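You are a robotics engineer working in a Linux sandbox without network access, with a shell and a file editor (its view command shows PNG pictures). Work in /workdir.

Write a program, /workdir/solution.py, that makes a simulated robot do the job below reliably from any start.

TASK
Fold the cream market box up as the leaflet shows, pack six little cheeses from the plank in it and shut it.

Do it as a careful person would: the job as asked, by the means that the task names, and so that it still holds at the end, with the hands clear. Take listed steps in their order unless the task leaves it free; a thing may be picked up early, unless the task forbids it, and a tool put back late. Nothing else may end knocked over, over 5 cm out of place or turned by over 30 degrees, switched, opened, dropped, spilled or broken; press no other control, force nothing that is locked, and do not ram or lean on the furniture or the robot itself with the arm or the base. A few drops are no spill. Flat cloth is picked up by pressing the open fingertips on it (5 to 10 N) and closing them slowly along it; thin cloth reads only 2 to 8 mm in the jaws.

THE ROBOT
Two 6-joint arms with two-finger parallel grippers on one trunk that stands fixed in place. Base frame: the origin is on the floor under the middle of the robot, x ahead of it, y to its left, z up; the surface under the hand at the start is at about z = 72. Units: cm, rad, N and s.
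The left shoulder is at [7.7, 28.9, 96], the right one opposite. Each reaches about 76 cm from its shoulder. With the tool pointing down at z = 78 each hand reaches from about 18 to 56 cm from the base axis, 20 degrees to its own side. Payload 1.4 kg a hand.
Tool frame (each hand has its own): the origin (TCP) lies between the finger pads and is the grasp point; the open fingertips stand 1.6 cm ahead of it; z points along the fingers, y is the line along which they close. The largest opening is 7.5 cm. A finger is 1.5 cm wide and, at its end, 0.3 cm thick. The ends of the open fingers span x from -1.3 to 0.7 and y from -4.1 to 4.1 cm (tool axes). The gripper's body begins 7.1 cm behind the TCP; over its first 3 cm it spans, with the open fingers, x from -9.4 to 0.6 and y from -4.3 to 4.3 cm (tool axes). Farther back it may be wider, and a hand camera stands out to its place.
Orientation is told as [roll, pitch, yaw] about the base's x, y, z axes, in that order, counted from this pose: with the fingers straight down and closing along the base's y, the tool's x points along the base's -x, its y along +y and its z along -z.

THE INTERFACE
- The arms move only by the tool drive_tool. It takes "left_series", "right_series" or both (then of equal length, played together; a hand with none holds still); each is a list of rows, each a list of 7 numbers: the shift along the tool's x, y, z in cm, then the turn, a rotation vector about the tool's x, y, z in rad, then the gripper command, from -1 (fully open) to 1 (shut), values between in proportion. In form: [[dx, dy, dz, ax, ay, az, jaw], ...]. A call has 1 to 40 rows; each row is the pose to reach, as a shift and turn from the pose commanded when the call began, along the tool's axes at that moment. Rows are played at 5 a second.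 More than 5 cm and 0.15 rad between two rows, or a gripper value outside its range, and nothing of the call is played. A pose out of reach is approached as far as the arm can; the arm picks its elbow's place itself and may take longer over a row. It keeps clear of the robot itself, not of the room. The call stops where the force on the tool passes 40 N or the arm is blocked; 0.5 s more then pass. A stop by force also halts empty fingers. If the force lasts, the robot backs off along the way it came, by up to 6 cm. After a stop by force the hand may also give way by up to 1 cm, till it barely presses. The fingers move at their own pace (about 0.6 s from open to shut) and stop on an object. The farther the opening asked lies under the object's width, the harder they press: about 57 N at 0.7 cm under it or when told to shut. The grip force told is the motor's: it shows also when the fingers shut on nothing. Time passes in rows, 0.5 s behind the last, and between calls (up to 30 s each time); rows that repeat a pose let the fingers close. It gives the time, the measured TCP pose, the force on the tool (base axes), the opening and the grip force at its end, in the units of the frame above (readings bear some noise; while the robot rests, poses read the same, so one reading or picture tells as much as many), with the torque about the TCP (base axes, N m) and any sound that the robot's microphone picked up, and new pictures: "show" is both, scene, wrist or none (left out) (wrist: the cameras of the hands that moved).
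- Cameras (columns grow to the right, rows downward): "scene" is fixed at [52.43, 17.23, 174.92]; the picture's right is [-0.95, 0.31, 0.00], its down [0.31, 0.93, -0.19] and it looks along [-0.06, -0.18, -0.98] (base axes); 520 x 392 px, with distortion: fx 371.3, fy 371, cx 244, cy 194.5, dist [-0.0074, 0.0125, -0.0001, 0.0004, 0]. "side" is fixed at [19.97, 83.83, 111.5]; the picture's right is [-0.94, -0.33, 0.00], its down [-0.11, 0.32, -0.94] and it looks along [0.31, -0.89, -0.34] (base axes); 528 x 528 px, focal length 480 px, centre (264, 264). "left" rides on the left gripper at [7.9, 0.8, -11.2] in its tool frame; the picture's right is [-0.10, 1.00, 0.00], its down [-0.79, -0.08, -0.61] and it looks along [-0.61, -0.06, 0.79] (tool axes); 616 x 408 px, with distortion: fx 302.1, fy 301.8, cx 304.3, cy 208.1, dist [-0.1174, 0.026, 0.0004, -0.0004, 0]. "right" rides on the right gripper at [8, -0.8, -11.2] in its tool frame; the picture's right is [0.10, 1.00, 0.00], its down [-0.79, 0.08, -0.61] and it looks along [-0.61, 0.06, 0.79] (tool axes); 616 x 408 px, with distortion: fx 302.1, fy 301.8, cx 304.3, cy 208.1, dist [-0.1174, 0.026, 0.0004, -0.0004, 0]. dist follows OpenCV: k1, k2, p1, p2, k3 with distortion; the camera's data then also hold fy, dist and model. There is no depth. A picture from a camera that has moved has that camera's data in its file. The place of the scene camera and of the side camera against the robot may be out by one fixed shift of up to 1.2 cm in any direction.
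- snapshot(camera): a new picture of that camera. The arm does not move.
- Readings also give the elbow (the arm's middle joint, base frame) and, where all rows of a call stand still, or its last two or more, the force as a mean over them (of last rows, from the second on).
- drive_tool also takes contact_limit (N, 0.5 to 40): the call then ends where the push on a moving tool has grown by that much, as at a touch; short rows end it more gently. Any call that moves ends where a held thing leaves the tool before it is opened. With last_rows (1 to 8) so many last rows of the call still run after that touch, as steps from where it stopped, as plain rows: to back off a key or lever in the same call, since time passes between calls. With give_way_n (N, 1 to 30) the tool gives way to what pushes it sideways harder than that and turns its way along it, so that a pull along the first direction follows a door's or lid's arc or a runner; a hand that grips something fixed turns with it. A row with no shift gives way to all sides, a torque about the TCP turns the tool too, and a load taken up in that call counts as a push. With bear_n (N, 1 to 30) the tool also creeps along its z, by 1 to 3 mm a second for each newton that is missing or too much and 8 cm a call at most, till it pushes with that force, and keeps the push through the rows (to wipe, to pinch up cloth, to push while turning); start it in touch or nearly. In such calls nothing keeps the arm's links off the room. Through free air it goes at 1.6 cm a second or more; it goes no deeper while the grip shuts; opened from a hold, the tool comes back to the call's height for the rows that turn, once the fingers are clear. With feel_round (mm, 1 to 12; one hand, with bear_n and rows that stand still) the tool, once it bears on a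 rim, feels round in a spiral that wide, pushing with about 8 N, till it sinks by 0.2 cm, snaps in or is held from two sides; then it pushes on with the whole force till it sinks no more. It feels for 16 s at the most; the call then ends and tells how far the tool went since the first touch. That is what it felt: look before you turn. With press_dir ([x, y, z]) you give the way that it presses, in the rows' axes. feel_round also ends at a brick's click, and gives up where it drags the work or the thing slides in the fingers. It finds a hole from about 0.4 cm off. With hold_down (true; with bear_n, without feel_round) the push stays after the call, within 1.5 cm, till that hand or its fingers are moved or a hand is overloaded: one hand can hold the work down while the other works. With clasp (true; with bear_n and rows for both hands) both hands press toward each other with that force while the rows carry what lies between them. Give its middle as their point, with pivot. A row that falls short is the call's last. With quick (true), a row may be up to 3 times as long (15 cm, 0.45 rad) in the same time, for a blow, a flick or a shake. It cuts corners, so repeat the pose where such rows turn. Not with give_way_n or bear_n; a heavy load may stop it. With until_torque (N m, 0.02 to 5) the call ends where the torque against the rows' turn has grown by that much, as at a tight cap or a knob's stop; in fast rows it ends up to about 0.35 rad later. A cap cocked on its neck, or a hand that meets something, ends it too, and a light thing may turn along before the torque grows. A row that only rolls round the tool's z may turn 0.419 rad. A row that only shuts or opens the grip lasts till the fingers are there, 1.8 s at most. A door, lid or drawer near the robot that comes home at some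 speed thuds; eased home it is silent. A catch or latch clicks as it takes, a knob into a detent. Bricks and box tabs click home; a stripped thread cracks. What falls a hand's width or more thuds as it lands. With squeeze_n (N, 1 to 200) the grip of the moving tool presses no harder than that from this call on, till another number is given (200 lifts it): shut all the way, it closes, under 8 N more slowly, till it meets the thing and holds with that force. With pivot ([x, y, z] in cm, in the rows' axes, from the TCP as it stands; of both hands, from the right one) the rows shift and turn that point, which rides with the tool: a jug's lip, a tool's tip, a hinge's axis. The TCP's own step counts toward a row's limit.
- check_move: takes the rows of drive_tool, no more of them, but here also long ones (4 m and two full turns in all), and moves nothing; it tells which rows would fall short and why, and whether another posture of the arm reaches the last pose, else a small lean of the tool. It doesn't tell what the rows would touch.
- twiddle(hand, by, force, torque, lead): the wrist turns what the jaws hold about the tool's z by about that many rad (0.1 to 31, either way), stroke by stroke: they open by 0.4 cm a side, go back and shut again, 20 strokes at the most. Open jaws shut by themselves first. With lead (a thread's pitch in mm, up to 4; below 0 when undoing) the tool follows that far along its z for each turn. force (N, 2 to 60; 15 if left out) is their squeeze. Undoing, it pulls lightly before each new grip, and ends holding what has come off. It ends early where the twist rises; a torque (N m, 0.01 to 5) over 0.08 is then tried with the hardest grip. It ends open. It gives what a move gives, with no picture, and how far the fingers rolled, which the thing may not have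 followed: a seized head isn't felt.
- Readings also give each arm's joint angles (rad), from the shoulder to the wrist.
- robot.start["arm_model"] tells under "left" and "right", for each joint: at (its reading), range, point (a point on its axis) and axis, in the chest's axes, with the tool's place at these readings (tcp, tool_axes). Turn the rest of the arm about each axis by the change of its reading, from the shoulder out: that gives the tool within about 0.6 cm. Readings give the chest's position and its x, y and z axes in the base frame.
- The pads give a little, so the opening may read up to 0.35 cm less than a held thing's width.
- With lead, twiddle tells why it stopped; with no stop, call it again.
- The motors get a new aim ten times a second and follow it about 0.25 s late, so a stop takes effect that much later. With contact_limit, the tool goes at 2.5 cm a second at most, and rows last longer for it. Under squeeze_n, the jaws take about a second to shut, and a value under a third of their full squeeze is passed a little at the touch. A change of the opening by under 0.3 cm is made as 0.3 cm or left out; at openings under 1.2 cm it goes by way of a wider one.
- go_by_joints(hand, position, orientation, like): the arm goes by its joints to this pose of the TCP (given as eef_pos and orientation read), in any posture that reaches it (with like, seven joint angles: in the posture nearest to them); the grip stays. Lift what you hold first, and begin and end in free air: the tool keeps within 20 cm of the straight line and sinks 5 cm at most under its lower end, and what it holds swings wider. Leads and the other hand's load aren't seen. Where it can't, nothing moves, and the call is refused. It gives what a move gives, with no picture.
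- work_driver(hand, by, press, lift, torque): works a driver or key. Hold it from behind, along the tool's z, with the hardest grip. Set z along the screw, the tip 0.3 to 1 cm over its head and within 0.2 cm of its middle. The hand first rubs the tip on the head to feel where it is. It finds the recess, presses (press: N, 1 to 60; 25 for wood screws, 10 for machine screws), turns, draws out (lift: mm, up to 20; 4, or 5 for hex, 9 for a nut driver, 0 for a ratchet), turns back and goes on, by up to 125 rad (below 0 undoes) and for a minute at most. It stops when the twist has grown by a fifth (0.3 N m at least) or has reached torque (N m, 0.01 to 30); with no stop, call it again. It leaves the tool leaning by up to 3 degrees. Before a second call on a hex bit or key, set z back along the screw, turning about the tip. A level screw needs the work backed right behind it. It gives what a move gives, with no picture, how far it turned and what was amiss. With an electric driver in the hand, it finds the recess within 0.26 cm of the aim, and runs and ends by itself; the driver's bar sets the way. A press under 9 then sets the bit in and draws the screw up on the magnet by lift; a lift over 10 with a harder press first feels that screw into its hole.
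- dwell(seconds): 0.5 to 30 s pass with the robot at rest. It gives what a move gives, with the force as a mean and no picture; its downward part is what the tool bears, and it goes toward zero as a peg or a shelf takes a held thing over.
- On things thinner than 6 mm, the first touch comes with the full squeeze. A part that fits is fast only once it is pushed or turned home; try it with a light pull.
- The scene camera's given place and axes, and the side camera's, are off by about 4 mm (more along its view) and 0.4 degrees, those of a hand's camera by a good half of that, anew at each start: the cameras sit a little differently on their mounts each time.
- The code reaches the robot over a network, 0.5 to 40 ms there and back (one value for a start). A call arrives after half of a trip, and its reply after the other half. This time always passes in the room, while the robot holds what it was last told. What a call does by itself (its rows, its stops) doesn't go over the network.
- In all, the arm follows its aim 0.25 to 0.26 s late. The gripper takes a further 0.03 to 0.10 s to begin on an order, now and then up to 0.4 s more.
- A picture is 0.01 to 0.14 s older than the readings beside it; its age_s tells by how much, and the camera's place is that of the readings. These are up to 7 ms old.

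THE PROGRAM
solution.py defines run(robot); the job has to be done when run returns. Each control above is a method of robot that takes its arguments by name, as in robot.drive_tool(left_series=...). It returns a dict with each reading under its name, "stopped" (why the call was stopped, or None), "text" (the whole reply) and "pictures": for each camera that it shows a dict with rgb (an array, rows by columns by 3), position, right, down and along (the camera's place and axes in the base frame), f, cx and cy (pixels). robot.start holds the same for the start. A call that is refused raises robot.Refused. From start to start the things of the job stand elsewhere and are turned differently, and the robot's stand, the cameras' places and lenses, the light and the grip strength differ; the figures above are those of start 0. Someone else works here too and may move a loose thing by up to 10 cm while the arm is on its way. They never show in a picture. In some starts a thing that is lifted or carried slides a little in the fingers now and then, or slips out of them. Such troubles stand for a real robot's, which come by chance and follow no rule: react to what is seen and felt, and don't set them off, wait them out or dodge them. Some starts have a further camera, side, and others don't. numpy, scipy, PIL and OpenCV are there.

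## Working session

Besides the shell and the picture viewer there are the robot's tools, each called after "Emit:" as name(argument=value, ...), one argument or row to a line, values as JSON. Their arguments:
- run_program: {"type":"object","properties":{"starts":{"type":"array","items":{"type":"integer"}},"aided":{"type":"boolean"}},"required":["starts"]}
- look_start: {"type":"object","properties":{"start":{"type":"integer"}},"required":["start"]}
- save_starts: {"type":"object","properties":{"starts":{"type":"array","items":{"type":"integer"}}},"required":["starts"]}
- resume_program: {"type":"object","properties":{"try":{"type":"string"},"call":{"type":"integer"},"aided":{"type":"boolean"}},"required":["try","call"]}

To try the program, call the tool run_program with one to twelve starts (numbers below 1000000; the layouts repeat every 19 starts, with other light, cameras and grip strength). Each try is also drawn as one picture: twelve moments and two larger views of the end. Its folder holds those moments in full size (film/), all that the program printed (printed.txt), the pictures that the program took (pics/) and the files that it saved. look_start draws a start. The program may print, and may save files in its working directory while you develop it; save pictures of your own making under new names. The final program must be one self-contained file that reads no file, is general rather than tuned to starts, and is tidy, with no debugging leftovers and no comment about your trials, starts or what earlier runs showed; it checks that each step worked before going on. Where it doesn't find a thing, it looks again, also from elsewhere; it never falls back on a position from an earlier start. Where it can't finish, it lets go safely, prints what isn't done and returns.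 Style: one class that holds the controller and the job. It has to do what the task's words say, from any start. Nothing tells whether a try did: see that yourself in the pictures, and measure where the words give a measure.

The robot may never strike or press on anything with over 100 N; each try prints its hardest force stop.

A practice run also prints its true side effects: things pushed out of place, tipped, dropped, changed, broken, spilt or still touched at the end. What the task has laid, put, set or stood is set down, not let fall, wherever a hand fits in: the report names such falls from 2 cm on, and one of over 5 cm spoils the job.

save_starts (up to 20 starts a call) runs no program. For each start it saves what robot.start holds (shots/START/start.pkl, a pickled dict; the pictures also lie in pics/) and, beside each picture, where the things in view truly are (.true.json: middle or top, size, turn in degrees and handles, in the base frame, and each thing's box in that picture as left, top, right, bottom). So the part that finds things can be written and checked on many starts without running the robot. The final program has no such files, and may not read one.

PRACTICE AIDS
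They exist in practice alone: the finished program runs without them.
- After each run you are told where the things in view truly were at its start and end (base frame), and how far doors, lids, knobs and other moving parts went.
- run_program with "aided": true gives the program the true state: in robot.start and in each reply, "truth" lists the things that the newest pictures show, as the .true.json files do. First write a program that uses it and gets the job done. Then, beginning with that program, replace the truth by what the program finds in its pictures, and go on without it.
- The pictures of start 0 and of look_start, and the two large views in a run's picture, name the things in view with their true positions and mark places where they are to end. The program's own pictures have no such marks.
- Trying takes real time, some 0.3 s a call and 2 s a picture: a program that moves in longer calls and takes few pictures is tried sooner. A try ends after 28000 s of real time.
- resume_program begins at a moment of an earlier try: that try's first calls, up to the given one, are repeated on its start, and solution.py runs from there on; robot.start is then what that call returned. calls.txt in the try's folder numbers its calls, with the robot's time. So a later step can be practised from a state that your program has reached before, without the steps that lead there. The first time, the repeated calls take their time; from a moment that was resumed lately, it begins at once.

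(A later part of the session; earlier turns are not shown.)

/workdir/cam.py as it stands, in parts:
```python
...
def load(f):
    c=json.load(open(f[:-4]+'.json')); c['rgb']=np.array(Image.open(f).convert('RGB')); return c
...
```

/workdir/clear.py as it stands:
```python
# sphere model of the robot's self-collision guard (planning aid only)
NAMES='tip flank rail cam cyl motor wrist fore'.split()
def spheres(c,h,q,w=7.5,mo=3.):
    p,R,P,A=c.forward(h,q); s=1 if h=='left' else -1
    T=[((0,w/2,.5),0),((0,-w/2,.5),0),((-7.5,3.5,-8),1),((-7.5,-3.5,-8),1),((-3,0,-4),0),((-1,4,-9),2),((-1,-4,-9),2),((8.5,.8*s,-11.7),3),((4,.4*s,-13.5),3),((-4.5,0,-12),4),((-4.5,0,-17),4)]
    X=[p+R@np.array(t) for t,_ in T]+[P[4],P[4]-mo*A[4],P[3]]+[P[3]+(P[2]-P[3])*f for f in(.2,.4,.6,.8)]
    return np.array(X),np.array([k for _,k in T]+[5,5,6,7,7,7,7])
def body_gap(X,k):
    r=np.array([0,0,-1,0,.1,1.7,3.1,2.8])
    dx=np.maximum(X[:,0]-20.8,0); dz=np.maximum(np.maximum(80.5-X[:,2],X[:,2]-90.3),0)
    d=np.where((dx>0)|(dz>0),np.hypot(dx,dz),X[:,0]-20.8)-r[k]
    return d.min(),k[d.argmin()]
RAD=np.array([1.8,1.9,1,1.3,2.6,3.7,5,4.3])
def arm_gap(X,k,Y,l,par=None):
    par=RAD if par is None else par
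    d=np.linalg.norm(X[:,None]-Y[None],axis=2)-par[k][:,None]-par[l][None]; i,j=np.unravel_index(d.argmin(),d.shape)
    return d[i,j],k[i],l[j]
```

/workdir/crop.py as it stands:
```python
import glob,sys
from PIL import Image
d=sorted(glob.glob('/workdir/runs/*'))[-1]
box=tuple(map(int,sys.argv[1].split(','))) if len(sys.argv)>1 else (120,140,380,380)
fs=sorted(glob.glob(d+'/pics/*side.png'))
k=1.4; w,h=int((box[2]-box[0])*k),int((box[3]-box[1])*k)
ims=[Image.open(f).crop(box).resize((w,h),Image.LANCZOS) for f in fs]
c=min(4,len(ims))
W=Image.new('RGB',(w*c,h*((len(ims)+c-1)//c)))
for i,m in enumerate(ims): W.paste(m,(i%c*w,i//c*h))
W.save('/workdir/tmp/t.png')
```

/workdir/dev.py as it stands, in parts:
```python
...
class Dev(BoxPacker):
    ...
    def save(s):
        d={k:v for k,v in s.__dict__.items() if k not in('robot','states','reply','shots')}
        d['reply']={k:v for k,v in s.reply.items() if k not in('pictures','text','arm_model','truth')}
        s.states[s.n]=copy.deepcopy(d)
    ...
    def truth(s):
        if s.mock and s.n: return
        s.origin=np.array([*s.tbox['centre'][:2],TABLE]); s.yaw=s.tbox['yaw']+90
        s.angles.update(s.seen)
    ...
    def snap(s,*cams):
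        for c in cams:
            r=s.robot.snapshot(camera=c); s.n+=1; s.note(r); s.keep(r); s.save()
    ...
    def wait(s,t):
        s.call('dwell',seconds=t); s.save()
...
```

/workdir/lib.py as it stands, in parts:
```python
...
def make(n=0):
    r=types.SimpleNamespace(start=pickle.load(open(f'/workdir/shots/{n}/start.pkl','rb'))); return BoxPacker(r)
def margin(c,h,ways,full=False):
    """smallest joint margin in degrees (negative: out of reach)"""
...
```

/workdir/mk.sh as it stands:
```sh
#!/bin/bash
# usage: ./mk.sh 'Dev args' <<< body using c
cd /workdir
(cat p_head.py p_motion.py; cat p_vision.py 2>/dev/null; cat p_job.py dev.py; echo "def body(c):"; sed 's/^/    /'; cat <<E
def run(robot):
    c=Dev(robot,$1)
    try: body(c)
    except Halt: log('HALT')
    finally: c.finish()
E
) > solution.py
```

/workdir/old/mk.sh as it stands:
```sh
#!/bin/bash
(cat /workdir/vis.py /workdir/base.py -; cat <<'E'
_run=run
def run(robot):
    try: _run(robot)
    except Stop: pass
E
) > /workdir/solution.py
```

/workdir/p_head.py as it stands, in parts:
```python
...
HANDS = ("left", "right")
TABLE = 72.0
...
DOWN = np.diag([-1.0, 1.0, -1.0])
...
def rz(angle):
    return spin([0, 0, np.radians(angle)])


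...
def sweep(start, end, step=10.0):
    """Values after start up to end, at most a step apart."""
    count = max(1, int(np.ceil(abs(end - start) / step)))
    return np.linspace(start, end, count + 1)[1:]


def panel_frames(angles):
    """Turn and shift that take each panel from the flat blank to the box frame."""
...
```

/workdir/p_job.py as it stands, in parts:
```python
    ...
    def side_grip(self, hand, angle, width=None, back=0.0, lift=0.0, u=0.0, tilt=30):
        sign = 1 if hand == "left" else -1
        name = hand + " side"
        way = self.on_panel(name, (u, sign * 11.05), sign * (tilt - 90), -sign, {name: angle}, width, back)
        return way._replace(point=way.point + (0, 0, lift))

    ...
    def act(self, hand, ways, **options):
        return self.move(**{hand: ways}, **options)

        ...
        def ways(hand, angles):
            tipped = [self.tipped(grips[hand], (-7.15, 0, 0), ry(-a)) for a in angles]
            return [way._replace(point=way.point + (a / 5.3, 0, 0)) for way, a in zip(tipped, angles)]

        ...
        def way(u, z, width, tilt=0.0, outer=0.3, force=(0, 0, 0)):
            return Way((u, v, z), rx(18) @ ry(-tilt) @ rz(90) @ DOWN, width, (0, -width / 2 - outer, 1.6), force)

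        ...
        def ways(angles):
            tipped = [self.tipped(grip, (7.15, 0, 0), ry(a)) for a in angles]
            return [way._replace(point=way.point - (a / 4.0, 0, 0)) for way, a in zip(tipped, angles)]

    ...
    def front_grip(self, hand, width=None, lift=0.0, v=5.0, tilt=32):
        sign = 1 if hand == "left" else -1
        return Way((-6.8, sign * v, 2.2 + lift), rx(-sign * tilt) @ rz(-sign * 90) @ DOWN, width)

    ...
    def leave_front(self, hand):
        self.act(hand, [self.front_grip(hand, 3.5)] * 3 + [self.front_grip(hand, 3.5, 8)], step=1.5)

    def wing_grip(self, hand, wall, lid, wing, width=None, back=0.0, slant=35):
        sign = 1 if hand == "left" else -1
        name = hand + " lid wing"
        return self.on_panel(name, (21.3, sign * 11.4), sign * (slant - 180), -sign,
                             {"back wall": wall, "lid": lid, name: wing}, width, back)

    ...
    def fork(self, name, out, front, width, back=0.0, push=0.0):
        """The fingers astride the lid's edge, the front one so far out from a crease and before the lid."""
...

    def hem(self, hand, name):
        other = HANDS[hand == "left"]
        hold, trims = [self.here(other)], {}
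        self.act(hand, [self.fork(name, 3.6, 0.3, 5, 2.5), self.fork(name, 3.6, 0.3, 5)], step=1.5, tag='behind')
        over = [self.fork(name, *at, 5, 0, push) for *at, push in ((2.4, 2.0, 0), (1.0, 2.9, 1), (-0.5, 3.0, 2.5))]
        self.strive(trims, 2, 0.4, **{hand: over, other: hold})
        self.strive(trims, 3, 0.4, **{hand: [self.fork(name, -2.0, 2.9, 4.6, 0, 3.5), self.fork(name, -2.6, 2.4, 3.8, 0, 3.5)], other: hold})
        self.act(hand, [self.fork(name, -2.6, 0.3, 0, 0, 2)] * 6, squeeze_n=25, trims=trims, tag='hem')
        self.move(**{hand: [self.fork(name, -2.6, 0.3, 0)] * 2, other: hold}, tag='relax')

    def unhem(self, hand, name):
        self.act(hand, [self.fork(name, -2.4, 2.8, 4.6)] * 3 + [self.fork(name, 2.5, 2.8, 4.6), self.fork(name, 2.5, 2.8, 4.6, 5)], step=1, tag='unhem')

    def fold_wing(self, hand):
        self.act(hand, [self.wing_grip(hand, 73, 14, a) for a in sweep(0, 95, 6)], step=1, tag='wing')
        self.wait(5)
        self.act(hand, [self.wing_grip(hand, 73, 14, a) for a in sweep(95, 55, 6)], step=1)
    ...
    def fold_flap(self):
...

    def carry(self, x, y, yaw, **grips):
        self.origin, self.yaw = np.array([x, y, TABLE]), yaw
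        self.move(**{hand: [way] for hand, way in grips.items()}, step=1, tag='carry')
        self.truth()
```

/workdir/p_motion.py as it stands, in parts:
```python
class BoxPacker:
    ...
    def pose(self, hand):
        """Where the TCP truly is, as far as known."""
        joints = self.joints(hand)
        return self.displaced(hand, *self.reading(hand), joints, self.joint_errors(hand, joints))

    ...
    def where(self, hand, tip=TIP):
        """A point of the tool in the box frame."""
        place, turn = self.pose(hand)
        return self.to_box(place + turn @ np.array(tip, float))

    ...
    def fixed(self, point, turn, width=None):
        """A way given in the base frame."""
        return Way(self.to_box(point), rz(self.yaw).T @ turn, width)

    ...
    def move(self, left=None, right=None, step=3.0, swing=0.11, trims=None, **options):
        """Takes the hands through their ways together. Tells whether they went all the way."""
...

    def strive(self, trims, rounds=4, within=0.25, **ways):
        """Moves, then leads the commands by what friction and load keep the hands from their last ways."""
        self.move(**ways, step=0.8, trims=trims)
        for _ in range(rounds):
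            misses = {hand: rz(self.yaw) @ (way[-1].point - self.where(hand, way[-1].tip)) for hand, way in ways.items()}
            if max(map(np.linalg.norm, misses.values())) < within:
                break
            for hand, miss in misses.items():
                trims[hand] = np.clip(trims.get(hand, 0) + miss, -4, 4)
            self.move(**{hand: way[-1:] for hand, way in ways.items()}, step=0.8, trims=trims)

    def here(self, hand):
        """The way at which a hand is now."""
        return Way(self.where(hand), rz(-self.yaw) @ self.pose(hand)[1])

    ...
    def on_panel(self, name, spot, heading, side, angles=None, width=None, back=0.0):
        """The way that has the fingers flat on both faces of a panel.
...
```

View /workdir/tmp/t.png

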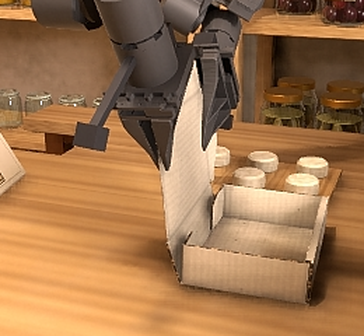

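```bash
cd /workdir && cat > tmp/fr.py <<'EOF'
import pickle,numpy as np,cv2
im=np.full((500,1500,3),255,np.uint8)
for i in range(2):
  for j in range(6):
    cv2.rectangle(im,(j*250,i*250),(j*250+249,i*250+249),(0,0,0)); cv2.line(im,(j*250,i*250+125),(j*250+250,i*250+125),(0,0,0)); cv2.line(im,(j*250+125,i*250),(j*250+125,i*250+250),(180,180,180))
    for k in(-2,-1,1,2): cv2.line(im,(j*250,i*250+125+k*40),(j*250+250,i*250+125+k*40),(220,220,220))
for s,col in zip((0,1,2),((0,0,255),(0,160,0),(255,0,0))):
    D=pickle.load(open(f'/workdir/runs/047_start{s}/fr.pkl','rb'))
    for i,h in enumerate(('left','right')):
        d=[x for x in D if x['h']==h and not x['bad']]
        dq=np.array([x['cmd']-x['prev'] for x in d]); e=np.array([x['cmd']-x['meas'] for x in d])
        for j in range(6):
            for a,b in zip(np.clip(dq[:,j],-.12,.12),e[:,j]): cv2.circle(im,(int(j*250+125+a*1000),int(i*250+125-np.clip(b,-.03,.03)*4000)),2,col,-1)
cv2.imwrite('/workdir/tmp/t.png',im)
EOF
python3 tmp/fr.py
```

```text
(no output)
```

View /workdir/tmp/t.png

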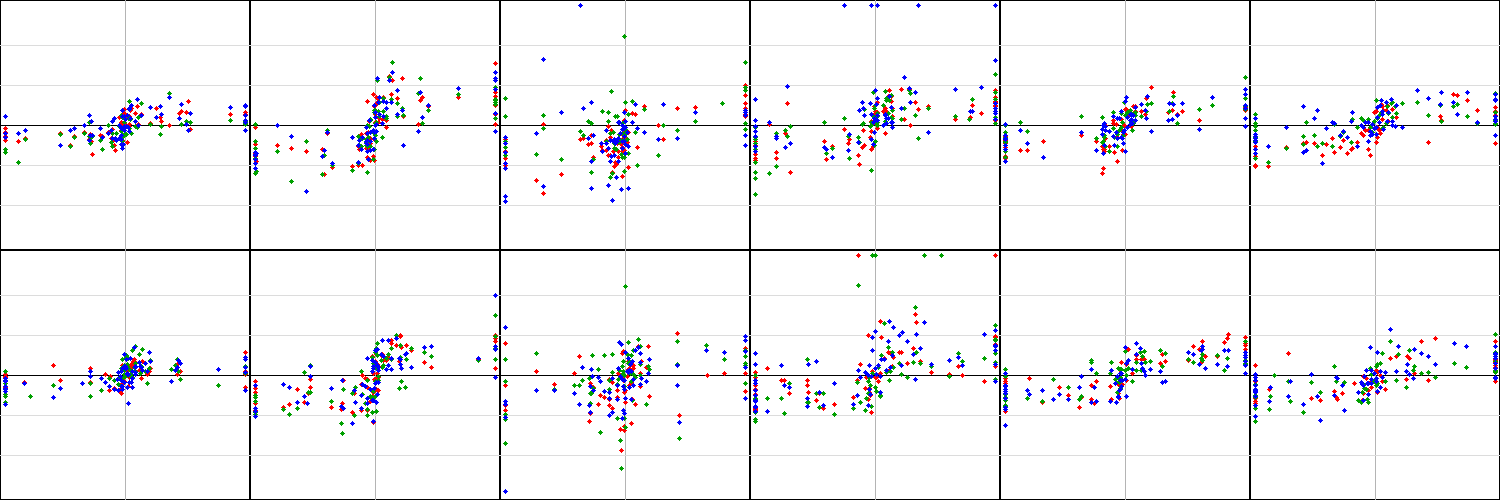

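```bash
cd /workdir && python3 - <<'EOF'
s=open('p_motion.py').read()
a=s.index("    def strive(self"); b=s.index("    def here(self")
s=s[:a]+'''    def strive(self, trims, along, rounds=3, within=0.35, **ways):
        """Moves, then leads the commands by what a load keeps the hands short along a direction."""
        self.move(**ways, step=0.8, trims=trims)
        for _ in range(rounds):
            misses = {hand: (way[-1].point - self.where(hand, way[-1].tip)) @ along for hand, way in ways.items()}
            if max(map(abs, misses.values())) < within:
                break
            for hand, miss in misses.items():
                trims[hand] = np.clip(trims.get(hand, 0) + miss * rz(self.yaw) @ along, -4, 4)
            self.move(**{hand: way[-1:] for hand, way in ways.items()}, step=0.8, trims=trims)

'''+s[b:]
open('p_motion.py','w').write(s)
s=open('p_job.py').read()
a=s.index("    def hem(self"); b=s.index("    def unhem(self")
s=s[:a]+'''    def hem(self, hand, name):
        other = HANDS[hand == "left"]
        hold, trims = self.here(other), {}
        along = panel_frames(self.angles)["lid"][0] @ rz(self.HEMS[name][1])[:, 0]

        def shove(*stages):
            self.strive(trims, along, **{hand: [self.fork(name, *stage) for stage in stages],
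                                         other: [hold._replace(force=stages[-1][-1] * along * (name != "lid flap"))]})

        self.act(hand, [self.fork(name, 3.4, 0.3, 4.6, 2.5), self.fork(name, 3.4, 0.3, 4.6)], step=1.5, tag='behind')
        shove((2.2, 1.5, 4.6, 0, 0), (1.0, 2.2, 4.6, 0, 1.5), (0, 2.4, 4.6, 0, 2.5), (-1.2, 2.2, 4.6, 0, 3.5))
        shove((-1.2, 2.2, 2.8, 0, 3.5), (-2.8, 2.0, 2.6, 0, 3.5))
        self.act(hand, [self.fork(name, -2.8, 0.3, 0, 0, 3)] * 6, squeeze_n=25, trims=trims, tag='hem')
        self.move(**{hand: [self.fork(name, -2.8, 0.3, 0)] * 2, other: [hold]}, tag='relax')

'''+s[b:]
open('p_job.py','w').write(s)
EOF
./mk.sh 'resume=(45,141)' <<'EOF'
c.hem('right','right lid wing'); c.snap('side')
if c.reply['right_grip_width']<.35 and not c.mock: return
c.wait(8)
c.move([c.on_panel('lid',(21,7),-150,-1,None,4.6)._replace(point=c.where('left')+(-.6,0,0))]*3)
c.move([c.fork('left lid wing',2.5,2.8,4.6), c.fork('left lid wing',2.5,2.8,4.6,5)],step=1,tag='unhem'); c.snap('side')
c.fold_flap(); c.snap('side')
if c.reply['left_grip_width']<.35 and not c.mock: return
c.wait(10)
c.unhem('right','right lid wing'); c.snap('side')
EOF
python3 dry.py 0
```

```text
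call 15 left joint 2.8 j2 @12;
dry ok
```

Emit:
resume_program(
  try="runs/045_start0",
  call=141,
  aided=true,
)

```text
start 0: the program ran to its end; ended at 418 s after 12 calls; force stops 0; side effects: cheese box lid is still touched; cheese box flap is still touched; cheese box left dust is still touched; cheese box right dust is still touched; picture: runs/048_start0/film.png
truly, at the start (base frame, cm): cream market box middle [41.6, 13.0, 72.1], turned -88.0 degrees; little cheese middle [45.0, -17.7, 74.2], turned 120.0 degrees; cream market box inside top [41.8, 13.0, 72.3], turned -88.0 degrees; little cheese middle [36.8, -17.7, 74.2], turned -5.0 degrees; little cheese middle [36.8, -9.3, 74.2], turned -59.0 degrees; little cheese middle [53.2, -17.7, 74.2], turned 66.0 degrees; little cheese middle [45.0, -9.3, 74.2], turned -162.0 degrees; little cheese middle [53.2, -9.3, 74.2], turned -56.0 degrees; plank middle [45.0, -13.5, 72.5], turned -90.0 degrees; cream market box front wall middle [32.0, 12.6, 72.1], turned to -0.0 degrees (shut 90.0, open 0.0); cream market box wall top middle [29.2, 12.5, 72.1], turned to 0.0 degrees (shut 90.0, open 0.0); cream market box inner wall middle [26.5, 12.4, 72.1], turned to 0.0 degrees (shut 90.0, open 0.0); cream market box right front ear middle [32.4, 0.5, 72.1], turned to -0.0 degrees (shut 90.0, open 0.0); cream market box right side middle [42.1, 0.9, 72.1], turned to 0.0 degrees (shut 90.0, open 0.0); cream market box left front ear middle [31.4, 24.7, 72.1], turned to -0.0 degrees (shut 90.0, open 0.0); cream market box left side middle [41.2, 25.1, 72.1], turned to -0.0 degrees (shut 90.0, open 0.0)
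truly, at the end (base frame, cm): cream market box middle [37.2, 11.8, 72.7], turned -85.0 degrees; little cheese middle [45.0, -17.7, 74.2], turned 120.0 degrees; cream market box inside top [37.4, 11.8, 72.8], turned -85.0 degrees; little cheese middle [36.8, -17.7, 74.2], turned -5.0 degrees; little cheese middle [36.8, -9.3, 74.2], turned -59.0 degrees; little cheese middle [53.2, -17.7, 74.2], turned 66.0 degrees; little cheese middle [45.0, -9.3, 74.2], turned -162.0 degrees; little cheese middle [53.2, -9.3, 74.2], turned -56.0 degrees; cream market box right lid wing middle [46.4, 2.5, 84.8], turned to 52.2 degrees (shut 90.0, open 0.0); cream market box left lid wing middle [46.0, 20.3, 84.3], turned to 172.0 degrees (shut 90.0, open 0.0); cream market box lid middle [46.9, 13.0, 84.1], turned to 16.1 degrees (shut 90.0, open 0.0); cream market box right back ear middle [44.6, 5.6, 75.6], turned to 87.5 degrees (shut 90.0, open 0.0); cream market box lid flap middle [47.7, 13.2, 92.7], turned to -0.1 degrees (shut 90.0, open 0.0); cream market box left back ear middle [43.4, 19.4, 75.3], turned to 87.5 degrees (shut 90.0, open 0.0); cream market box back wall middle [45.3, 12.6, 75.2], turned to 65.6 degrees (shut 90.0, open 0.0); cream market box right side middle [38.0, 2.2, 75.4], turned to 88.7 degrees (shut 90.0, open 0.0)
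truly, parts that move: cream market box front wall turns from 90 (shut) to 0 (open) degrees: -0 at the start, -0 to -0 on the way, -0 at the end; cream market box wall top turns from 90 (shut) to 0 (open) degrees: 0 at the start, 0 to 0 on the way, 0 at the end; cream market box inner wall turns from 90 (shut) to 0 (open) degrees: 0 at the start, 0 to 0 on the way, 0 at the end; cream market box right front ear turns from 90 (shut) to 0 (open) degrees: -0 at the start, -0 to -0 on the way, -0 at the end; cream market box right side turns from 90 (shut) to 0 (open) degrees: 0 at the start, 0 to 88.7 on the way, 88.7 at the end; cream market box left front ear turns from 90 (shut) to 0 (open) degrees: -0 at the start, -0 to -0 on the way, -0 at the end; cream market box left side turns from 90 (shut) to 0 (open) degrees: -0 at the start, -0 to 88.7 on the way, 88.7 at the end; cream market box left lid wing turns from 90 (shut) to 0 (open) degrees: 172 at the start, 172 to 172 on the way, 172 at the end
```

```bash
cd /workdir && ./lg 200; python3 crop.py
```

```text
/workdir/runs/048_start0
142 behind r(9.0 -13.3 11.9) d(0.0 -0.7 0.7) F(1.8 -0.3 0.5) B(-0.3 0.3)+0/3 LLW=172 RLW=52 L=13 BW=70 
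143  l(8.1 7.4 14.1) d(-0.6 -0.2 0.2) F(-0.8 4.4 1.2) w0.49 r(7.8 -9.6 10.9) d(0.8 -1.6 -0.5) F(3.1 -5.6 -1.7) B(-1.3 0.2)-1/4 LLW=172 RLW=52 L=12 BW=67 
144  l(8.2 8.2 14.0) d(-0.6 0.6 0.0) F(-0.4 5.8 0.9) w0.49 r(7.9 -8.7 10.3) d(0.9 -0.7 -1.1) F(-0.5 -6.5 -1.3) B(-1.2 1.2)+0/3 LLW=172 RLW=52 L=13 BW=68 
145  l(8.2 8.4 13.9) d(-0.6 0.8 -0.1) F(-0.4 7.4 1.8) w0.49 r(8.0 -8.4 10.0) d(1.0 -0.4 -1.4) F(0.0 -8.8 -1.6) B(-1.3 1.6)+0/2 LLW=172 RLW=54 L=13 BW=69 
146  l(8.2 8.4 13.9) d(-0.6 0.8 -0.1) F(0.4 9.5 4.0) w0.49 r(8.1 -8.1 9.8) d(1.1 -0.1 -1.6) F(-0.3 -8.8 -2.0) B(-1.3 1.8)+1/3 LLW=172 RLW=58 L=14 BW=70 
147  l(8.3 8.8 13.8) d(-0.5 1.2 -0.2) F(-0.0 10.5 2.8) w0.49 r(8.8 -7.6 9.6) d(1.6 -1.2 -1.8) F(-2.6 -13.0 -0.7) B(-1.1 1.8)+3/3 LLW=172 RLW=61 L=18 BW=66 
148  l(8.4 9.0 13.8) d(-0.4 1.4 -0.1) F(-1.3 12.5 2.1) w0.49 r(9.2 -7.1 9.6) d(2.0 -0.7 -1.8) F(-0.6 -14.3 -0.3) B(-1.1 2.0)+4/3 LLW=172 RLW=68 L=19 BW=64 
149  l(8.5 8.9 13.9) d(-0.3 1.3 -0.0) F(-1.5 15.7 4.0) w0.49 r(9.3 -7.2 9.6) d(2.1 -0.8 -1.8) F(0.0 -15.1 0.3) B(-1.1 2.0)+4/4 LLW=172 RLW=70 L=20 BW=64 
150  l(8.5 8.8 14.0) d(-0.2 1.2 0.0) F(-1.6 15.5 3.5) w0.49 r(9.4 -7.2 9.5) d(2.2 -0.8 -1.9) F(-2.7 -16.8 0.4) B(-1.1 2.0)+4/4 LLW=172 RLW=73 L=21 BW=62 
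151 hem r(10.6 -7.1 9.4) d(1.7 -0.7 -1.8) F(-0.4 -14.3 0.5) B(-0.4 1.1)+8/4 RLW=77 LLW=172 L=22 BW=62 
152 relax l(8.2 8.7 13.6) d(-0.6 1.1 -0.3) F(0.4 1.9 0.4) w0.49 r(9.3 -7.7 10.6) d(0.4 -1.3 -0.6) F(0.9 -1.4 -0.6) B(-1.1 0.5)+2/3 RLW=52 LLW=172 L=16 BW=66 
```

View /workdir/tmp/t.png

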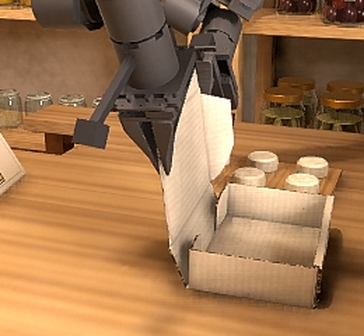

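```bash
cd /workdir && cat > tmp/p5.py <<'EOF'
exec(open('/workdir/lib.py').read()); exec(open('/workdir/clear.py').read())
import itertools,sys
from multiprocessing import Pool
c=make(0)
def ev(h,w):
    m,j,q=margin(c,h,[w],True); return m,j,spheres(c,h,q,2 if w.width is None else w.width),q
def job(a):
    h,wing,x,y,yaw,slant,bw=a; s=1 if wing=='left' else -1; o=HANDS[h=='left']
    c.origin=np.array([x,y,72.]); c.yaw=yaw; n=wing+' lid wing'
    E=[ev(h,c.on_panel(n,(19.8,s*11.3),s*(slant-90),-s,{'back wall':b,n:t})) for t,b in((25,26),(60,bw),(95,bw),(130,bw),(155,bw))]
    m=min(e[0] for e in E); el=min(np.degrees(e[3][2]) for e in E)
    if m<0: return (m,a)
    best=[]
    for nm,g in(('fw',c.front_grip(o)),('fw45',c.front_grip(o,tilt=45)),('side',c.side_grip(o,90,u=-2,tilt=10))):
        hm,_,S,_=ev(o,g); best.append((round(min(hm/3,body_gap(*S)[0],min(arm_gap(*S,*e[2])[0] for e in E)),1),nm))
    b=max(best)
    return (min(m/3,b[0],(el-12)/3),a,[(round(e[0]),e[1]) for e in E],round(el),b)
if __name__=='__main__':
  for h,wing in(('right','right'),('left','left'),('left','right')):
    A=list(itertools.product([h],[wing],(32,36,40),(8,13,18,23),(-20,0,15,30,45),(0,15,30),(20,40)))
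    with Pool(8) as p: R=p.map(job,A,20)
    R.sort(key=lambda r:-r[0])
    for r in R[:7]: print('%.1f'%r[0],*r[1:])
EOF
nproc; time OMP_NUM_THREADS=1 python3 tmp/p5.py
```

```text
2
-2.2 ('right', 'right', 36, 8, 30, 30, 40) [(27, 4), (41, 3), (48, 3), (31, 4), (9, 4)] 22 (np.float64(-2.2), 'fw45')
-3.6 ('right', 'right', 32, 8, 30, 30, 40) [(28, 4), (34, 3), (44, 3), (27, 4), (6, 4)] 43 (np.float64(-3.6), 'fw45')
-5.2 ('right', 'right', 32, 8, 45, 30, 20) [(18, 4), (52, 1), (60, 1), (44, 4), (20, 4)] 25 (np.float64(-5.2), 'side')
-5.2 ('right', 'right', 32, 8, 45, 30, 40) [(18, 4), (46, 3), (45, 3), (40, 4), (18, 4)] 38 (np.float64(-5.2), 'side')
-90.0 ('right', 'right', 32, 8, -20, 0, 20)
-90.0 ('right', 'right', 32, 8, -20, 0, 40)
-90.0 ('right', 'right', 32, 8, -20, 15, 20)
2.9 ('left', 'left', 32, 23, 15, 15, 20) [(13, 4), (54, 4), (52, 2), (37, 4), (17, 4)] 67 (np.float64(2.9), 'fw45')
2.9 ('left', 'left', 36, 23, 15, 15, 20) [(14, 4), (55, 4), (63, 2), (37, 4), (15, 3)] 46 (np.float64(2.9), 'fw45')
2.4 ('left', 'left', 32, 23, 15, 15, 40) [(13, 4), (29, 2), (26, 2), (26, 4), (9, 4)] 78 (np.float64(2.4), 'fw45')
2.3 ('left', 'left', 36, 23, 0, 15, 20) [(13, 4), (50, 4), (69, 2), (41, 4), (16, 4)] 62 (np.float64(2.3), 'fw45')
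2.3 ('left', 'left', 36, 23, 15, 15, 40) [(14, 4), (38, 2), (35, 2), (27, 4), (8, 4)] 64 (np.float64(2.3), 'fw45')
2.2 ('left', 'left', 36, 18, 0, 15, 20) [(14, 4), (53, 4), (70, 2), (39, 4), (15, 4)] 48 (np.float64(2.2), 'fw45')
2.1 ('left', 'left', 36, 18, 15, 30, 20) [(10, 3), (42, 2), (46, 2), (30, 4), (8, 4)] 72 (np.float64(2.1), 'fw45')
-1.3 ('left', 'right', 32, 23, -20, 15, 20) [(8, 3), (47, 4), (60, 2), (44, 4), (17, 4)] 45 (np.float64(-1.3), 'fw')
-2.0 ('left', 'right', 32, 18, -20, 30, 20) [(4, 4), (40, 4), (51, 2), (45, 3), (24, 3)] 64 (np.float64(-2.0), 'fw45')
-2.0 ('left', 'right', 32, 23, -20, 15, 40) [(8, 3), (37, 4), (33, 2), (40, 4), (11, 4)] 45 (np.float64(-2.0), 'fw45')
-2.0 ('left', 'right', 32, 23, -20, 30, 20) [(5, 4), (43, 4), (44, 2), (46, 4), (21, 4)] 94 (np.float64(-2.0), 'fw45')
-2.1 ('left', 'right', 36, 23, -20, 15, 20) [(13, 4), (48, 4), (71, 2), (44, 4), (17, 4)] 36 (np.float64(-2.1), 'fw')
-3.1 ('left', 'right', 36, 23, -20, 15, 40) [(13, 4), (40, 4), (42, 2), (40, 4), (11, 4)] 36 (np.float64(-3.1), 'fw45')
-3.3 ('left', 'right', 36, 23, -20, 30, 20) [(8, 4), (46, 4), (53, 2), (46, 4), (20, 4)] 91 (np.float64(-3.3), 'fw45')
real	0m32.007s
user	0m58.929s
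sys	0m0.346s
```

```bash
cd /workdir && cat > tmp/p5.py <<'EOF'
exec(open('/workdir/lib.py').read()); exec(open('/workdir/clear.py').read())
import itertools,sys
from multiprocessing import Pool
c=make(0)
def ev(h,w):
    m,j,q=margin(c,h,[w],True); return m,j,spheres(c,h,q,2 if w.width is None else w.width),q
def job(a):
    n,x,y,yaw,slant=a; h='left'
    c.origin=np.array([x,y,72.]); c.yaw=yaw
    if n=='right lid wing': spot,head,side=(19.5,-11.6),90-slant,1; first=25
    if n=='left lid wing': spot,head,side=(19.5,11.6),slant-90,-1; first=25
    if n=='lid flap': spot,head,side=(27.7,0),-180+slant,-1; first=5
    E=[ev(h,c.on_panel(n,spot,head,side,{'back wall':b,n:t})) for t,b in((first,26),(45,5),(95,0),(130,0),(155,0))]
    m=min(e[0] for e in E); el=min(np.degrees(e[3][2]) for e in E); b=min(body_gap(*e[2])[0] for e in E)
    return (min(m/3,b,(el-12)/3),a,[(round(e[0]),e[1]) for e in E],round(el),round(b))
if __name__=='__main__':
  for n,X,Y,W in(('right lid wing',(32,35,38),(18,23,28),(-35,-20,-10,0)),('left lid wing',(32,35,38),(13,18,23),(-10,0,10,20)),('lid flap',(35,39,43),(11,16),(40,50,60,70,80))):
    A=list(itertools.product([n],X,Y,W,(10,20,30)))
    with Pool(2) as p: R=p.map(job,A,20)
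    R.sort(key=lambda r:-r[0])
    for r in R[:9]: print('%.1f'%r[0],*r[1:])
EOF
OMP_NUM_THREADS=1 python3 tmp/p5.py
```

```text
5.5 ('right lid wing', 32, 28, -20, 10) [(17, 4), (37, 3), (51, 3), (43, 3), (17, 3)] 44 9
4.2 ('right lid wing', 38, 28, -20, 30) [(13, 4), (39, 4), (71, 1), (46, 4), (22, 4)] 76 7
3.7 ('right lid wing', 38, 28, -20, 20) [(11, 4), (39, 4), (59, 3), (46, 4), (21, 4)] 42 11
3.6 ('right lid wing', 32, 28, -10, 20) [(11, 4), (37, 4), (68, 3), (47, 4), (22, 4)] 63 11
3.5 ('right lid wing', 32, 23, -20, 20) [(11, 4), (37, 4), (66, 3), (48, 4), (22, 4)] 60 8
3.4 ('right lid wing', 35, 18, -35, 20) [(10, 4), (38, 4), (60, 3), (46, 4), (22, 4)] 53 4
3.4 ('right lid wing', 35, 28, -20, 20) [(10, 4), (38, 4), (65, 3), (46, 4), (21, 4)] 61 10
3.4 ('right lid wing', 35, 23, -35, 20) [(11, 4), (39, 4), (64, 3), (45, 4), (22, 4)] 50 3
3.4 ('right lid wing', 35, 28, -10, 20) [(10, 4), (38, 4), (63, 3), (47, 4), (22, 4)] 59 11
6.6 ('left lid wing', 38, 13, 0, 30) [(22, 4), (45, 4), (67, 1), (42, 4), (20, 4)] 35 12
6.4 ('left lid wing', 38, 18, 10, 30) [(19, 3), (45, 4), (72, 1), (42, 4), (19, 4)] 48 10
6.3 ('left lid wing', 35, 13, 0, 30) [(19, 3), (44, 4), (73, 1), (42, 4), (20, 4)] 52 12
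5.5 ('left lid wing', 38, 13, -10, 30) [(16, 4), (41, 4), (64, 1), (45, 4), (21, 4)] 53 12
5.4 ('left lid wing', 38, 18, 0, 30) [(16, 4), (41, 4), (69, 1), (44, 4), (21, 4)] 62 13
5.4 ('left lid wing', 38, 23, 10, 30) [(16, 4), (41, 4), (72, 1), (44, 4), (20, 4)] 67 10
5.3 ('left lid wing', 38, 23, 20, 30) [(16, 3), (45, 4), (74, 1), (42, 4), (19, 4)] 55 7
5.3 ('left lid wing', 35, 13, -10, 30) [(16, 4), (41, 4), (70, 1), (44, 4), (21, 4)] 65 12
5.0 ('left lid wing', 35, 18, 10, 30) [(15, 3), (44, 4), (71, 2), (42, 4), (19, 4)] 62 9
8.4 ('lid flap', 43, 11, 80, 30) [(25, 4), (40, 4), (54, 2), (47, 2), (30, 4)] 76 9
6.3 ('lid flap', 39, 11, 80, 30) [(26, 4), (40, 4), (44, 2), (37, 2), (28, 4)] 87 6
4.5 ('lid flap', 35, 11, 80, 20) [(13, 3), (43, 3), (44, 2), (39, 2), (23, 4)] 82 5
4.4 ('lid flap', 39, 16, 80, 30) [(13, 3), (40, 4), (47, 2), (35, 2), (22, 3)] 70 5
3.5 ('lid flap', 43, 16, 80, 30) [(11, 3), (40, 4), (57, 2), (45, 2), (29, 3)] 56 9
3.5 ('lid flap', 39, 11, 80, 20) [(10, 3), (40, 3), (55, 2), (49, 2), (24, 4)] 70 9
3.1 ('lid flap', 35, 11, 70, 30) [(12, 3), (40, 4), (44, 2), (32, 2), (19, 3)] 72 3
2.9 ('lid flap', 35, 11, 80, 30) [(27, 4), (40, 4), (34, 2), (28, 2), (26, 4)] 96 3
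2.6 ('lid flap', 39, 11, 70, 30) [(8, 3), (40, 4), (55, 2), (41, 2), (24, 3)] 56 7
```

```bash
cd /workdir && cp p_job.py old/p_job_fork.py && python3 - <<'EOF'
s=open('p_job.py').read()
a=s.index("    def wing_grip(self"); b=s.index("    def carry(self")
s=s[:a]+'''    LID_GRIPS = {"right lid wing": ((19.5, -11.6), 65, 1, 25), "left lid wing": ((19.5, 11.6), -62, -1, 25),
                 "lid flap": ((27.7, -4.5), -152, -1, 5)}

    def lid_grip(self, name, angle, wall, width=None, back=0.0, lift=0.0):
        spot, heading, side, _ = self.LID_GRIPS[name]
        way = self.on_panel(name, spot, heading, side, {name: angle, "back wall": wall, "lid": 0}, width, back)
        return way._replace(point=way.point + (0, 0, lift))

    def take_lid_part(self, name):
        wall, first = self.angles["back wall"] + 0.7 * self.angles["lid"], self.LID_GRIPS[name][3]
        grip = self.lid_grip(name, first, wall)._replace(point=self.lid_grip(name, 0, wall).point)
        outside = grip._replace(point=self.lid_grip(name, 0, wall, back=4.5).point, width=5.5)
        self.move([outside._replace(point=outside.point + (0, 0, 8))])
        self.move([outside, grip], step=1.5, tag='at')
        self.move([grip._replace(width=0)] * 6, squeeze_n=50, tag='pinch')
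        return wall

    def crease_lid_part(self, name, wall, final):
        first = self.LID_GRIPS[name][3]
        down = [self.lid_grip(name, a, w) for a, w in zip(np.linspace(first, 50, 5), np.linspace(wall, 0, 5))]
        self.move(down, step=1, tag='down')
        self.move([self.lid_grip(name, a, 0, lift=-0.5) for a in sweep(50, final)], step=1, tag='over')
        self.snap('side')
        self.wait(12)
        self.move([self.lid_grip(name, a, 0, lift=-0.2) for a in sweep(final, 0.6 * final)], step=1, tag='back')

    def leave_lid_part(self, name, angle, wall=24):
        self.move([self.lid_grip(name, angle, w) for w in sweep(0, wall, 6)], step=1, tag='up')
        self.move([self.lid_grip(name, angle, wall, 3)] * 3 + [self.lid_grip(name, angle, wall, 3, 5)], step=1.5, tag='off')
        self.truth()

'''+s[b:]
open('p_job.py','w').write(s)
EOF
./mk.sh 'resume=(41,109)' <<'EOF'
c.hide=('RFE','LFE','WT','IW','FW','LS','RS','LBE','RBE')
c.truth(); c.angles.update({'back wall':26,'lid':2})
c.carry(35,24.5,-20,right=c.front_grip('right',lift=-.4))
c.leave_front('right'); c.move(right=[c.fixed((33,-20,92),DOWN)]); c.truth()
for name,final,pose in(('right lid wing',154,(37,17,0)),('left lid wing',154,(42,11,80)),('lid flap',150,(39,11,65))):
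    wall=c.take_lid_part(name); c.snap('side')
    c.crease_lid_part(name,wall,final)
    c.origin,c.yaw=np.array([*pose[:2],TABLE]),pose[2]
    c.move([c.lid_grip(name,.6*final,0)],step=1,tag='carry')
    c.leave_lid_part(name,.6*final); c.snap('side')
EOF
python3 dry.py 0
```

```text
call 1 right 1.7 rail @16;
call 2 right 1.6 rail @5;
call 3 right 1.3 cam @1;
call 4 left joint 1.7 j4 @14; arms -0.4 motor-tip @14;
call 5 left joint 1.6 j4 @7; left table 2.9 cam @6; arms -1.7 wrist-tip @3;
call 6 left joint 1.9 j4 @1;
call 8 left joint 1.9 j4 @1;
call 9 left table 1.1 rail @22;
call 12 left table 2.3 rail @1;
call 18 left table 1.6 cam @6;
call 19 left table 2.6 cam @1;
call 22 left table 1.0 rail @22;
call 25 left table 2.1 rail @1;
call 27 left joint 1.5 j5 @8;
call 28 left short by 1.8 6 [35.8 24.6 83.7] [0.51 0.54 1.9  1.16 2.41 2.06]
call 28 left joint 0.0 j5 @5;
call 30 left short by 1.4 18 [48.6 40.3 92.5] [-0.55  1.06  0.78  1.54  0.52 -0.57]
call 30 left joint 0.0 j3 @19;
call 31 left short by 0.2 0 [48.6 40.3 91.2] [-0.55  1.06  0.82  1.54  0.52 -0.57]
call 31 left joint 0.0 j3 @1;
call 35 left table 1.8 rail @20;
dry ok
```

```bash
cd /workdir && cat > tmp/p6.py <<'EOF'
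exec(open('/workdir/lib.py').read()); exec(open('/workdir/clear.py').read())
c=make(0)
for x,y,yaw in((42,11,80),(42,11,70),(43,8,70),(40,11,75)):
    c.origin=np.array([x,y,72.]); c.yaw=yaw
    print(x,y,yaw,[margin(c,'left',[c.lid_grip('left lid wing',a,w)]) for a,w in((60,0),(75,0),(92,0),(92,24),(120,0))])
    n='lid flap'
    for sl in(28,40):
        c.LID_GRIPS[n]=((27.7,-4.5),sl-180,-1,5)
        print('    ',sl,[margin(c,'left',[c.lid_grip(n,a,w,back=b,lift=l)]) for a,w,b,l in((5,26,4.5,8),(5,26,4.5,3),(5,26,4.5,0),(20,26,4.5,3),(5,26,0,0),(90,0,0,0),(150,0,0,0))])
EOF
python3 tmp/p6.py
```

```text
42 11 80 ['  11:2', '  27:2', '  33:5', '   7:5', '  20:3']
     28 ['  -6:3', '   4:3', '   8:3', '  25:3', '  24:3', '  68:2', '  33:4']
     40 ['  21:4', '  21:4', '  21:4', '  33:4', '  22:4', '  54:2', '  29:3']
42 11 70 ['  18:2', '  33:2', '  46:5', '  27:5', '  21:3']
     28 [' -90:3', ' -90:3', ' -90:3', ' -90:3', ' -90:3', '  71:1', '  40:4']
     40 ['   3:3', '  13:3', '  17:3', '  32:4', '  21:4', '  67:2', '  26:3']
43 8 70 ['  21:2', '  37:2', '  41:5', '  21:5', '  15:3']
     28 [' -90:3', ' -90:3', ' -90:3', '   4:3', ' -90:3', '  70:1', '  38:4']
     40 ['  17:3', '  21:4', '  21:4', '  33:4', '  22:4', '  69:2', '  32:3']
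40 11 75 ['  10:2', '  25:2', '  40:5', '  15:5', '  24:3']
     28 [' -90:3', ' -10:3', '  -5:3', '  17:3', '  13:3', '  69:2', '  36:4']
     40 ['  20:3', '  21:4', '  21:4', '  32:4', '  21:4', '  55:2', '  24:3']
```

```bash
cd /workdir && sed -i 's/"lid flap": ((27.7, -4.5), -152, -1, 5)/"lid flap": ((27.7, -5.0), -142, -1, 12)/' p_job.py && ./mk.sh 'resume=(41,109)' <<'EOF'
c.hide=('RFE','LFE','WT','IW','FW','LS','RS','LBE','RBE')
c.truth(); c.angles.update({'back wall':26,'lid':2})
c.carry(37,24.5,-20,right=c.front_grip('right',lift=-.4))
c.leave_front('right'); c.move(right=[c.fixed((32,-40,95),DOWN)]); c.truth()
for name,final,pose in(('right lid wing',154,(37,17,0)),('left lid wing',154,(42,11,73)),('lid flap',125,(39,11,60))):
    wall=c.take_lid_part(name); c.snap('side')
    c.crease_lid_part(name,wall,final)
    c.origin,c.yaw=np.array([*pose[:2],TABLE]),pose[2]
    c.move([c.lid_grip(name,.6*final,0)],step=1,tag='carry')
    c.leave_lid_part(name,.6*final); c.snap('side')
EOF
python3 dry.py 0
```

```text
call 3 right 2.9 cam @3;
call 4 left joint 1.6 j4 @14;
call 5 left joint 1.6 j4 @1; left table 2.8 cam @6;
call 6 left joint 2.2 j4 @1;
call 8 left joint 2.2 j4 @1;
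call 9 left table 1.2 rail @22;
call 12 left table 2.3 rail @1;
call 18 left table 1.6 cam @6;
call 19 left table 2.6 cam @1;
call 22 left table 1.0 rail @22;
call 25 left table 2.1 rail @1;
call 28 left joint 2.5 j5 @7;
dry ok
```

Emit:
resume_program(
  try="runs/041_start0",
  call=109,
  aided=true,
)

```text
start 0: the program ran to its end; ended at 463 s after 42 calls; force stops 0; side effects: none; picture: runs/049_start0/film.png
truly, at the start (base frame, cm): cream market box middle [41.6, 13.0, 72.1], turned -88.0 degrees; little cheese middle [45.0, -17.7, 74.2], turned 120.0 degrees; cream market box inside top [41.8, 13.0, 72.3], turned -88.0 degrees; little cheese middle [36.8, -17.7, 74.2], turned -5.0 degrees; little cheese middle [36.8, -9.3, 74.2], turned -59.0 degrees; little cheese middle [53.2, -17.7, 74.2], turned 66.0 degrees; little cheese middle [45.0, -9.3, 74.2], turned -162.0 degrees; little cheese middle [53.2, -9.3, 74.2], turned -56.0 degrees; plank middle [45.0, -13.5, 72.5], turned -90.0 degrees; cream market box front wall middle [32.0, 12.6, 72.1], turned to -0.0 degrees (shut 90.0, open 0.0); cream market box wall top middle [29.2, 12.5, 72.1], turned to 0.0 degrees (shut 90.0, open 0.0); cream market box inner wall middle [26.5, 12.4, 72.1], turned to 0.0 degrees (shut 90.0, open 0.0); cream market box right front ear middle [32.4, 0.5, 72.1], turned to -0.0 degrees (shut 90.0, open 0.0); cream market box right side middle [42.1, 0.9, 72.1], turned to 0.0 degrees (shut 90.0, open 0.0); cream market box left front ear middle [31.4, 24.7, 72.1], turned to -0.0 degrees (shut 90.0, open 0.0); cream market box left side middle [41.2, 25.1, 72.1], turned to -0.0 degrees (shut 90.0, open 0.0)
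truly, at the end (base frame, cm): cream market box middle [39.7, 10.8, 72.1], turned -29.0 degrees; little cheese middle [45.0, -17.7, 74.2], turned 120.0 degrees; cream market box inside top [39.8, 10.9, 72.3], turned -29.0 degrees; little cheese middle [36.8, -17.7, 74.2], turned -5.0 degrees; little cheese middle [36.8, -9.3, 74.2], turned -59.0 degrees; little cheese middle [53.2, -17.7, 74.2], turned 66.0 degrees; little cheese middle [45.0, -9.3, 74.2], turned -162.0 degrees; little cheese middle [53.2, -9.3, 74.2], turned -56.0 degrees; cream market box lid flap middle [50.8, 30.8, 82.4], turned to 74.0 degrees (shut 90.0, open 0.0); cream market box lid middle [48.2, 26.1, 77.4], turned to 2.1 degrees (shut 90.0, open 0.0); cream market box right lid wing middle [55.9, 21.1, 79.1], turned to 92.0 degrees (shut 90.0, open 0.0); cream market box left lid wing middle [39.8, 30.0, 79.1], turned to 90.1 degrees (shut 90.0, open 0.0); cream market box back wall middle [44.3, 19.0, 73.2], turned to 25.6 degrees (shut 90.0, open 0.0); bottled plums jar middle [38.6, -57.0, 100.3], turned 168.0 degrees; cream market box right back ear middle [49.3, 13.7, 74.7], turned to 82.2 degrees (shut 90.0, open 0.0); cream market box left back ear middle [37.1, 20.5, 74.7], turned to 81.3 degrees (shut 90.0, open 0.0)
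truly, parts that move: cream market box front wall turns from 90 (shut) to 0 (open) degrees: -0 at the start, -0 to 89.6 on the way, 89.5 at the end; cream market box wall top turns from 90 (shut) to 0 (open) degrees: 0 at the start, 0 to 80.8 on the way, 80.1 at the end; cream market box inner wall turns from 90 (shut) to 0 (open) degrees: 0 at the start, 0 to 99.6 on the way, 98.9 at the end; cream market box right front ear turns from 90 (shut) to 0 (open) degrees: -0 at the start, -0 to 89.6 on the way, 89.6 at the end; cream market box right side turns from 90 (shut) to 0 (open) degrees: 0 at the start, 0 to 88.7 on the way, 88.7 at the end; cream market box left front ear turns from 90 (shut) to 0 (open) degrees: -0 at the start, -0 to 89.6 on the way, 89.6 at the end; cream market box left side turns from 90 (shut) to 0 (open) degrees: -0 at the start, -0 to 88.7 on the way, 88.7 at the end; cream market box right back ear turns from 90 (shut) to 0 (open) degrees: 82.9 at the start, 82.2 to 82.9 on the way, 82.2 at the end
```

```bash
cd /workdir && ./lg 200; python3 crop.py 60,170,420,420; python3 -c "
from PIL import Image; i=Image.open('/workdir/tmp/t.png'); i.resize((i.width*3//4,i.height*3//4)).save('/workdir/tmp/t.png')"
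```

```text
/workdir/runs/049_start0
110 carry r(-6.5 -4.8 2.9) d(0.3 0.2 1.1) F(0.5 -4.1 4.1) w0.87 B(1.3 0.4)+1/1  
111  r(-6.8 -5.2 9.5) d(-0.0 -0.2 -0.7) F(-1.0 -0.4 -0.9) B(0.0 0.0)+0/0  
112  r(14.8 -63.0 22.9) d(-0.1 0.0 -0.1) F(-2.6 -0.2 -1.9) B(0.0 0.0)+0/0 L=3 BW=29 
113  l(16.0 -15.5 13.8) d(-0.1 0.2 0.2) F(-0.7 1.4 0.9) B(0.0 0.0)+0/0 L=3 BW=29 
114 at l(17.6 -11.6 6.4) d(-0.1 0.0 -0.3) F(-0.0 -0.9 -1.0) B(0.0 0.0)+0/0 L=3 BW=29 
115 pinch l(17.4 -11.5 6.6) d(-0.3 0.1 -0.1) F(0.9 0.8 2.2) w0.23 B(0.0 -0.1)+0/3 RLW=24 L=8 BW=26 
117 down l(19.5 -10.5 2.7) d(0.0 0.2 0.7) F(-0.9 0.7 0.6) w0.19 B(0.9 0.2)+0/27 RLW=46 BW=26 
118 over l(19.7 -7.1 1.1) d(0.2 -0.0 0.4) F(0.1 0.9 1.1) w0.19 B(1.2 0.5)+0/27 RLW=154 BW=26 
121 back l(19.8 -8.9 2.4) d(0.3 0.2 0.0) F(2.3 1.3 3.8) w0.19 B(1.3 0.1)+1/26 RLW=93 BW=26 
122 carry l(19.6 -9.0 2.7) d(0.1 0.1 0.2) F(-2.5 2.2 1.0) w0.19 B(1.3 0.3)+0/27 RLW=92 BW=26 
123 up l(17.3 -9.0 6.8) d(-0.1 0.1 -0.6) F(1.3 -0.1 -0.8) w0.19 B(0.1 -0.1)+1/5 RLW=93 L=2 BW=26 
124 off l(13.8 -9.0 10.4) d(0.2 -0.1 -0.3) F(1.3 -0.7 -0.2) B(0.0 -0.1)+1/0 RLW=92 L=2 BW=26 
126  l(16.0 15.5 12.8) d(-0.2 -0.1 -0.1) F(-1.8 -1.6 1.4) B(0.0 0.0)+0/0 L=2 BW=26 
127 at l(18.1 11.7 6.0) d(-0.0 0.1 0.1) F(-1.1 0.7 0.7) B(0.0 0.0)+0/0 L=2 BW=26 RLW=92 
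128 pinch l(18.0 11.5 5.9) d(-0.1 -0.1 0.1) F(0.3 0.7 1.2) w0.23 B(-0.0 -0.1)+0/5 LLW=23 L=7 BW=25 RLW=92 
130 down l(19.5 10.4 2.7) d(0.0 -0.4 0.7) F(1.1 0.2 0.2) w0.23 B(0.8 -0.5)+0/26 LLW=45 BW=25 RLW=92 
131 over l(20.0 7.0 1.8) d(0.5 -0.0 1.1) F(-2.3 1.0 2.0) w0.19 B(1.3 0.5)+2/25 LLW=154 BW=25 RLW=92 
134 back l(19.8 9.6 3.1) d(0.3 0.5 0.8) F(-1.8 -0.4 4.7) w0.19 B(1.4 0.4)+1/26 LLW=93 BW=25 RLW=92 
135 carry l(20.0 7.4 3.2) d(0.5 -1.7 0.6) F(-1.2 -2.8 2.5) w0.19 B(1.3 -2.4)+0/26 LLW=88 BW=25 RLW=92 
136 up l(17.4 9.0 7.4) d(-0.0 -0.1 0.0) F(0.5 0.4 -0.6) w0.19 B(0.4 -1.1)+2/6 LLW=90 L=3 BW=25 RLW=92 
137 off l(13.7 9.1 10.1) d(0.1 0.2 -0.3) F(1.1 1.0 -0.8) B(0.3 -1.2)+2/0 LLW=90 L=3 BW=26 RLW=92 
139  l(28.4 -2.1 19.4) d(-0.1 0.2 0.0) F(-3.7 1.6 0.0) B(0.0 0.0)+0/0 L=3 RLW=92 LLW=90 BW=26 
140 at l(25.3 -4.9 9.8) d(-0.0 0.1 0.1) F(3.2 -2.2 -0.9) B(0.0 0.0)+0/0 L=3 RLW=92 LLW=90 BW=26 
141 pinch l(25.2 -4.8 9.7) d(-0.1 0.2 -0.0) F(-0.3 0.4 1.1) w0.19 B(0.0 -0.1)+0/2 LF=11 L=4 RLW=92 LLW=90 BW=25 
143 down l(26.5 -4.9 2.8) d(-0.3 0.1 0.9) F(2.4 -1.9 -0.4) w0.19 B(0.3 -0.4)+1/25 LF=43 L=4 RLW=92 LLW=90 BW=25 
144 over l(23.9 -5.2 2.2) d(-0.1 -0.2 0.6) F(0.1 -0.2 0.8) w0.19 B(1.1 -1.1)+1/26 LF=125 RLW=92 LLW=90 BW=25 
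147 back l(26.2 -5.2 2.5) d(0.2 -0.2 0.3) F(-0.7 1.9 1.1) w0.19 B(1.1 -0.7)+0/26 LF=76 RLW=92 LLW=90 BW=25 
148 carry l(26.5 -5.1 2.7) d(0.5 -0.1 0.3) F(-2.3 2.1 1.8) w0.19 B(1.4 -0.8)+1/26 LF=75 RLW=92 LLW=90 BW=26 
149 up l(23.4 -5.0 9.7) d(-0.0 0.0 -0.2) F(1.8 -1.1 -0.9) w0.19 B(0.2 -0.7)+1/4 LF=75 L=2 RLW=92 LLW=90 BW=26 
150 off l(23.0 -2.0 13.7) d(0.2 -0.1 -0.0) F(0.5 -1.7 -1.0) B(0.2 -0.7)+1/0 LF=74 L=2 RLW=92 LLW=90 BW=26 
```

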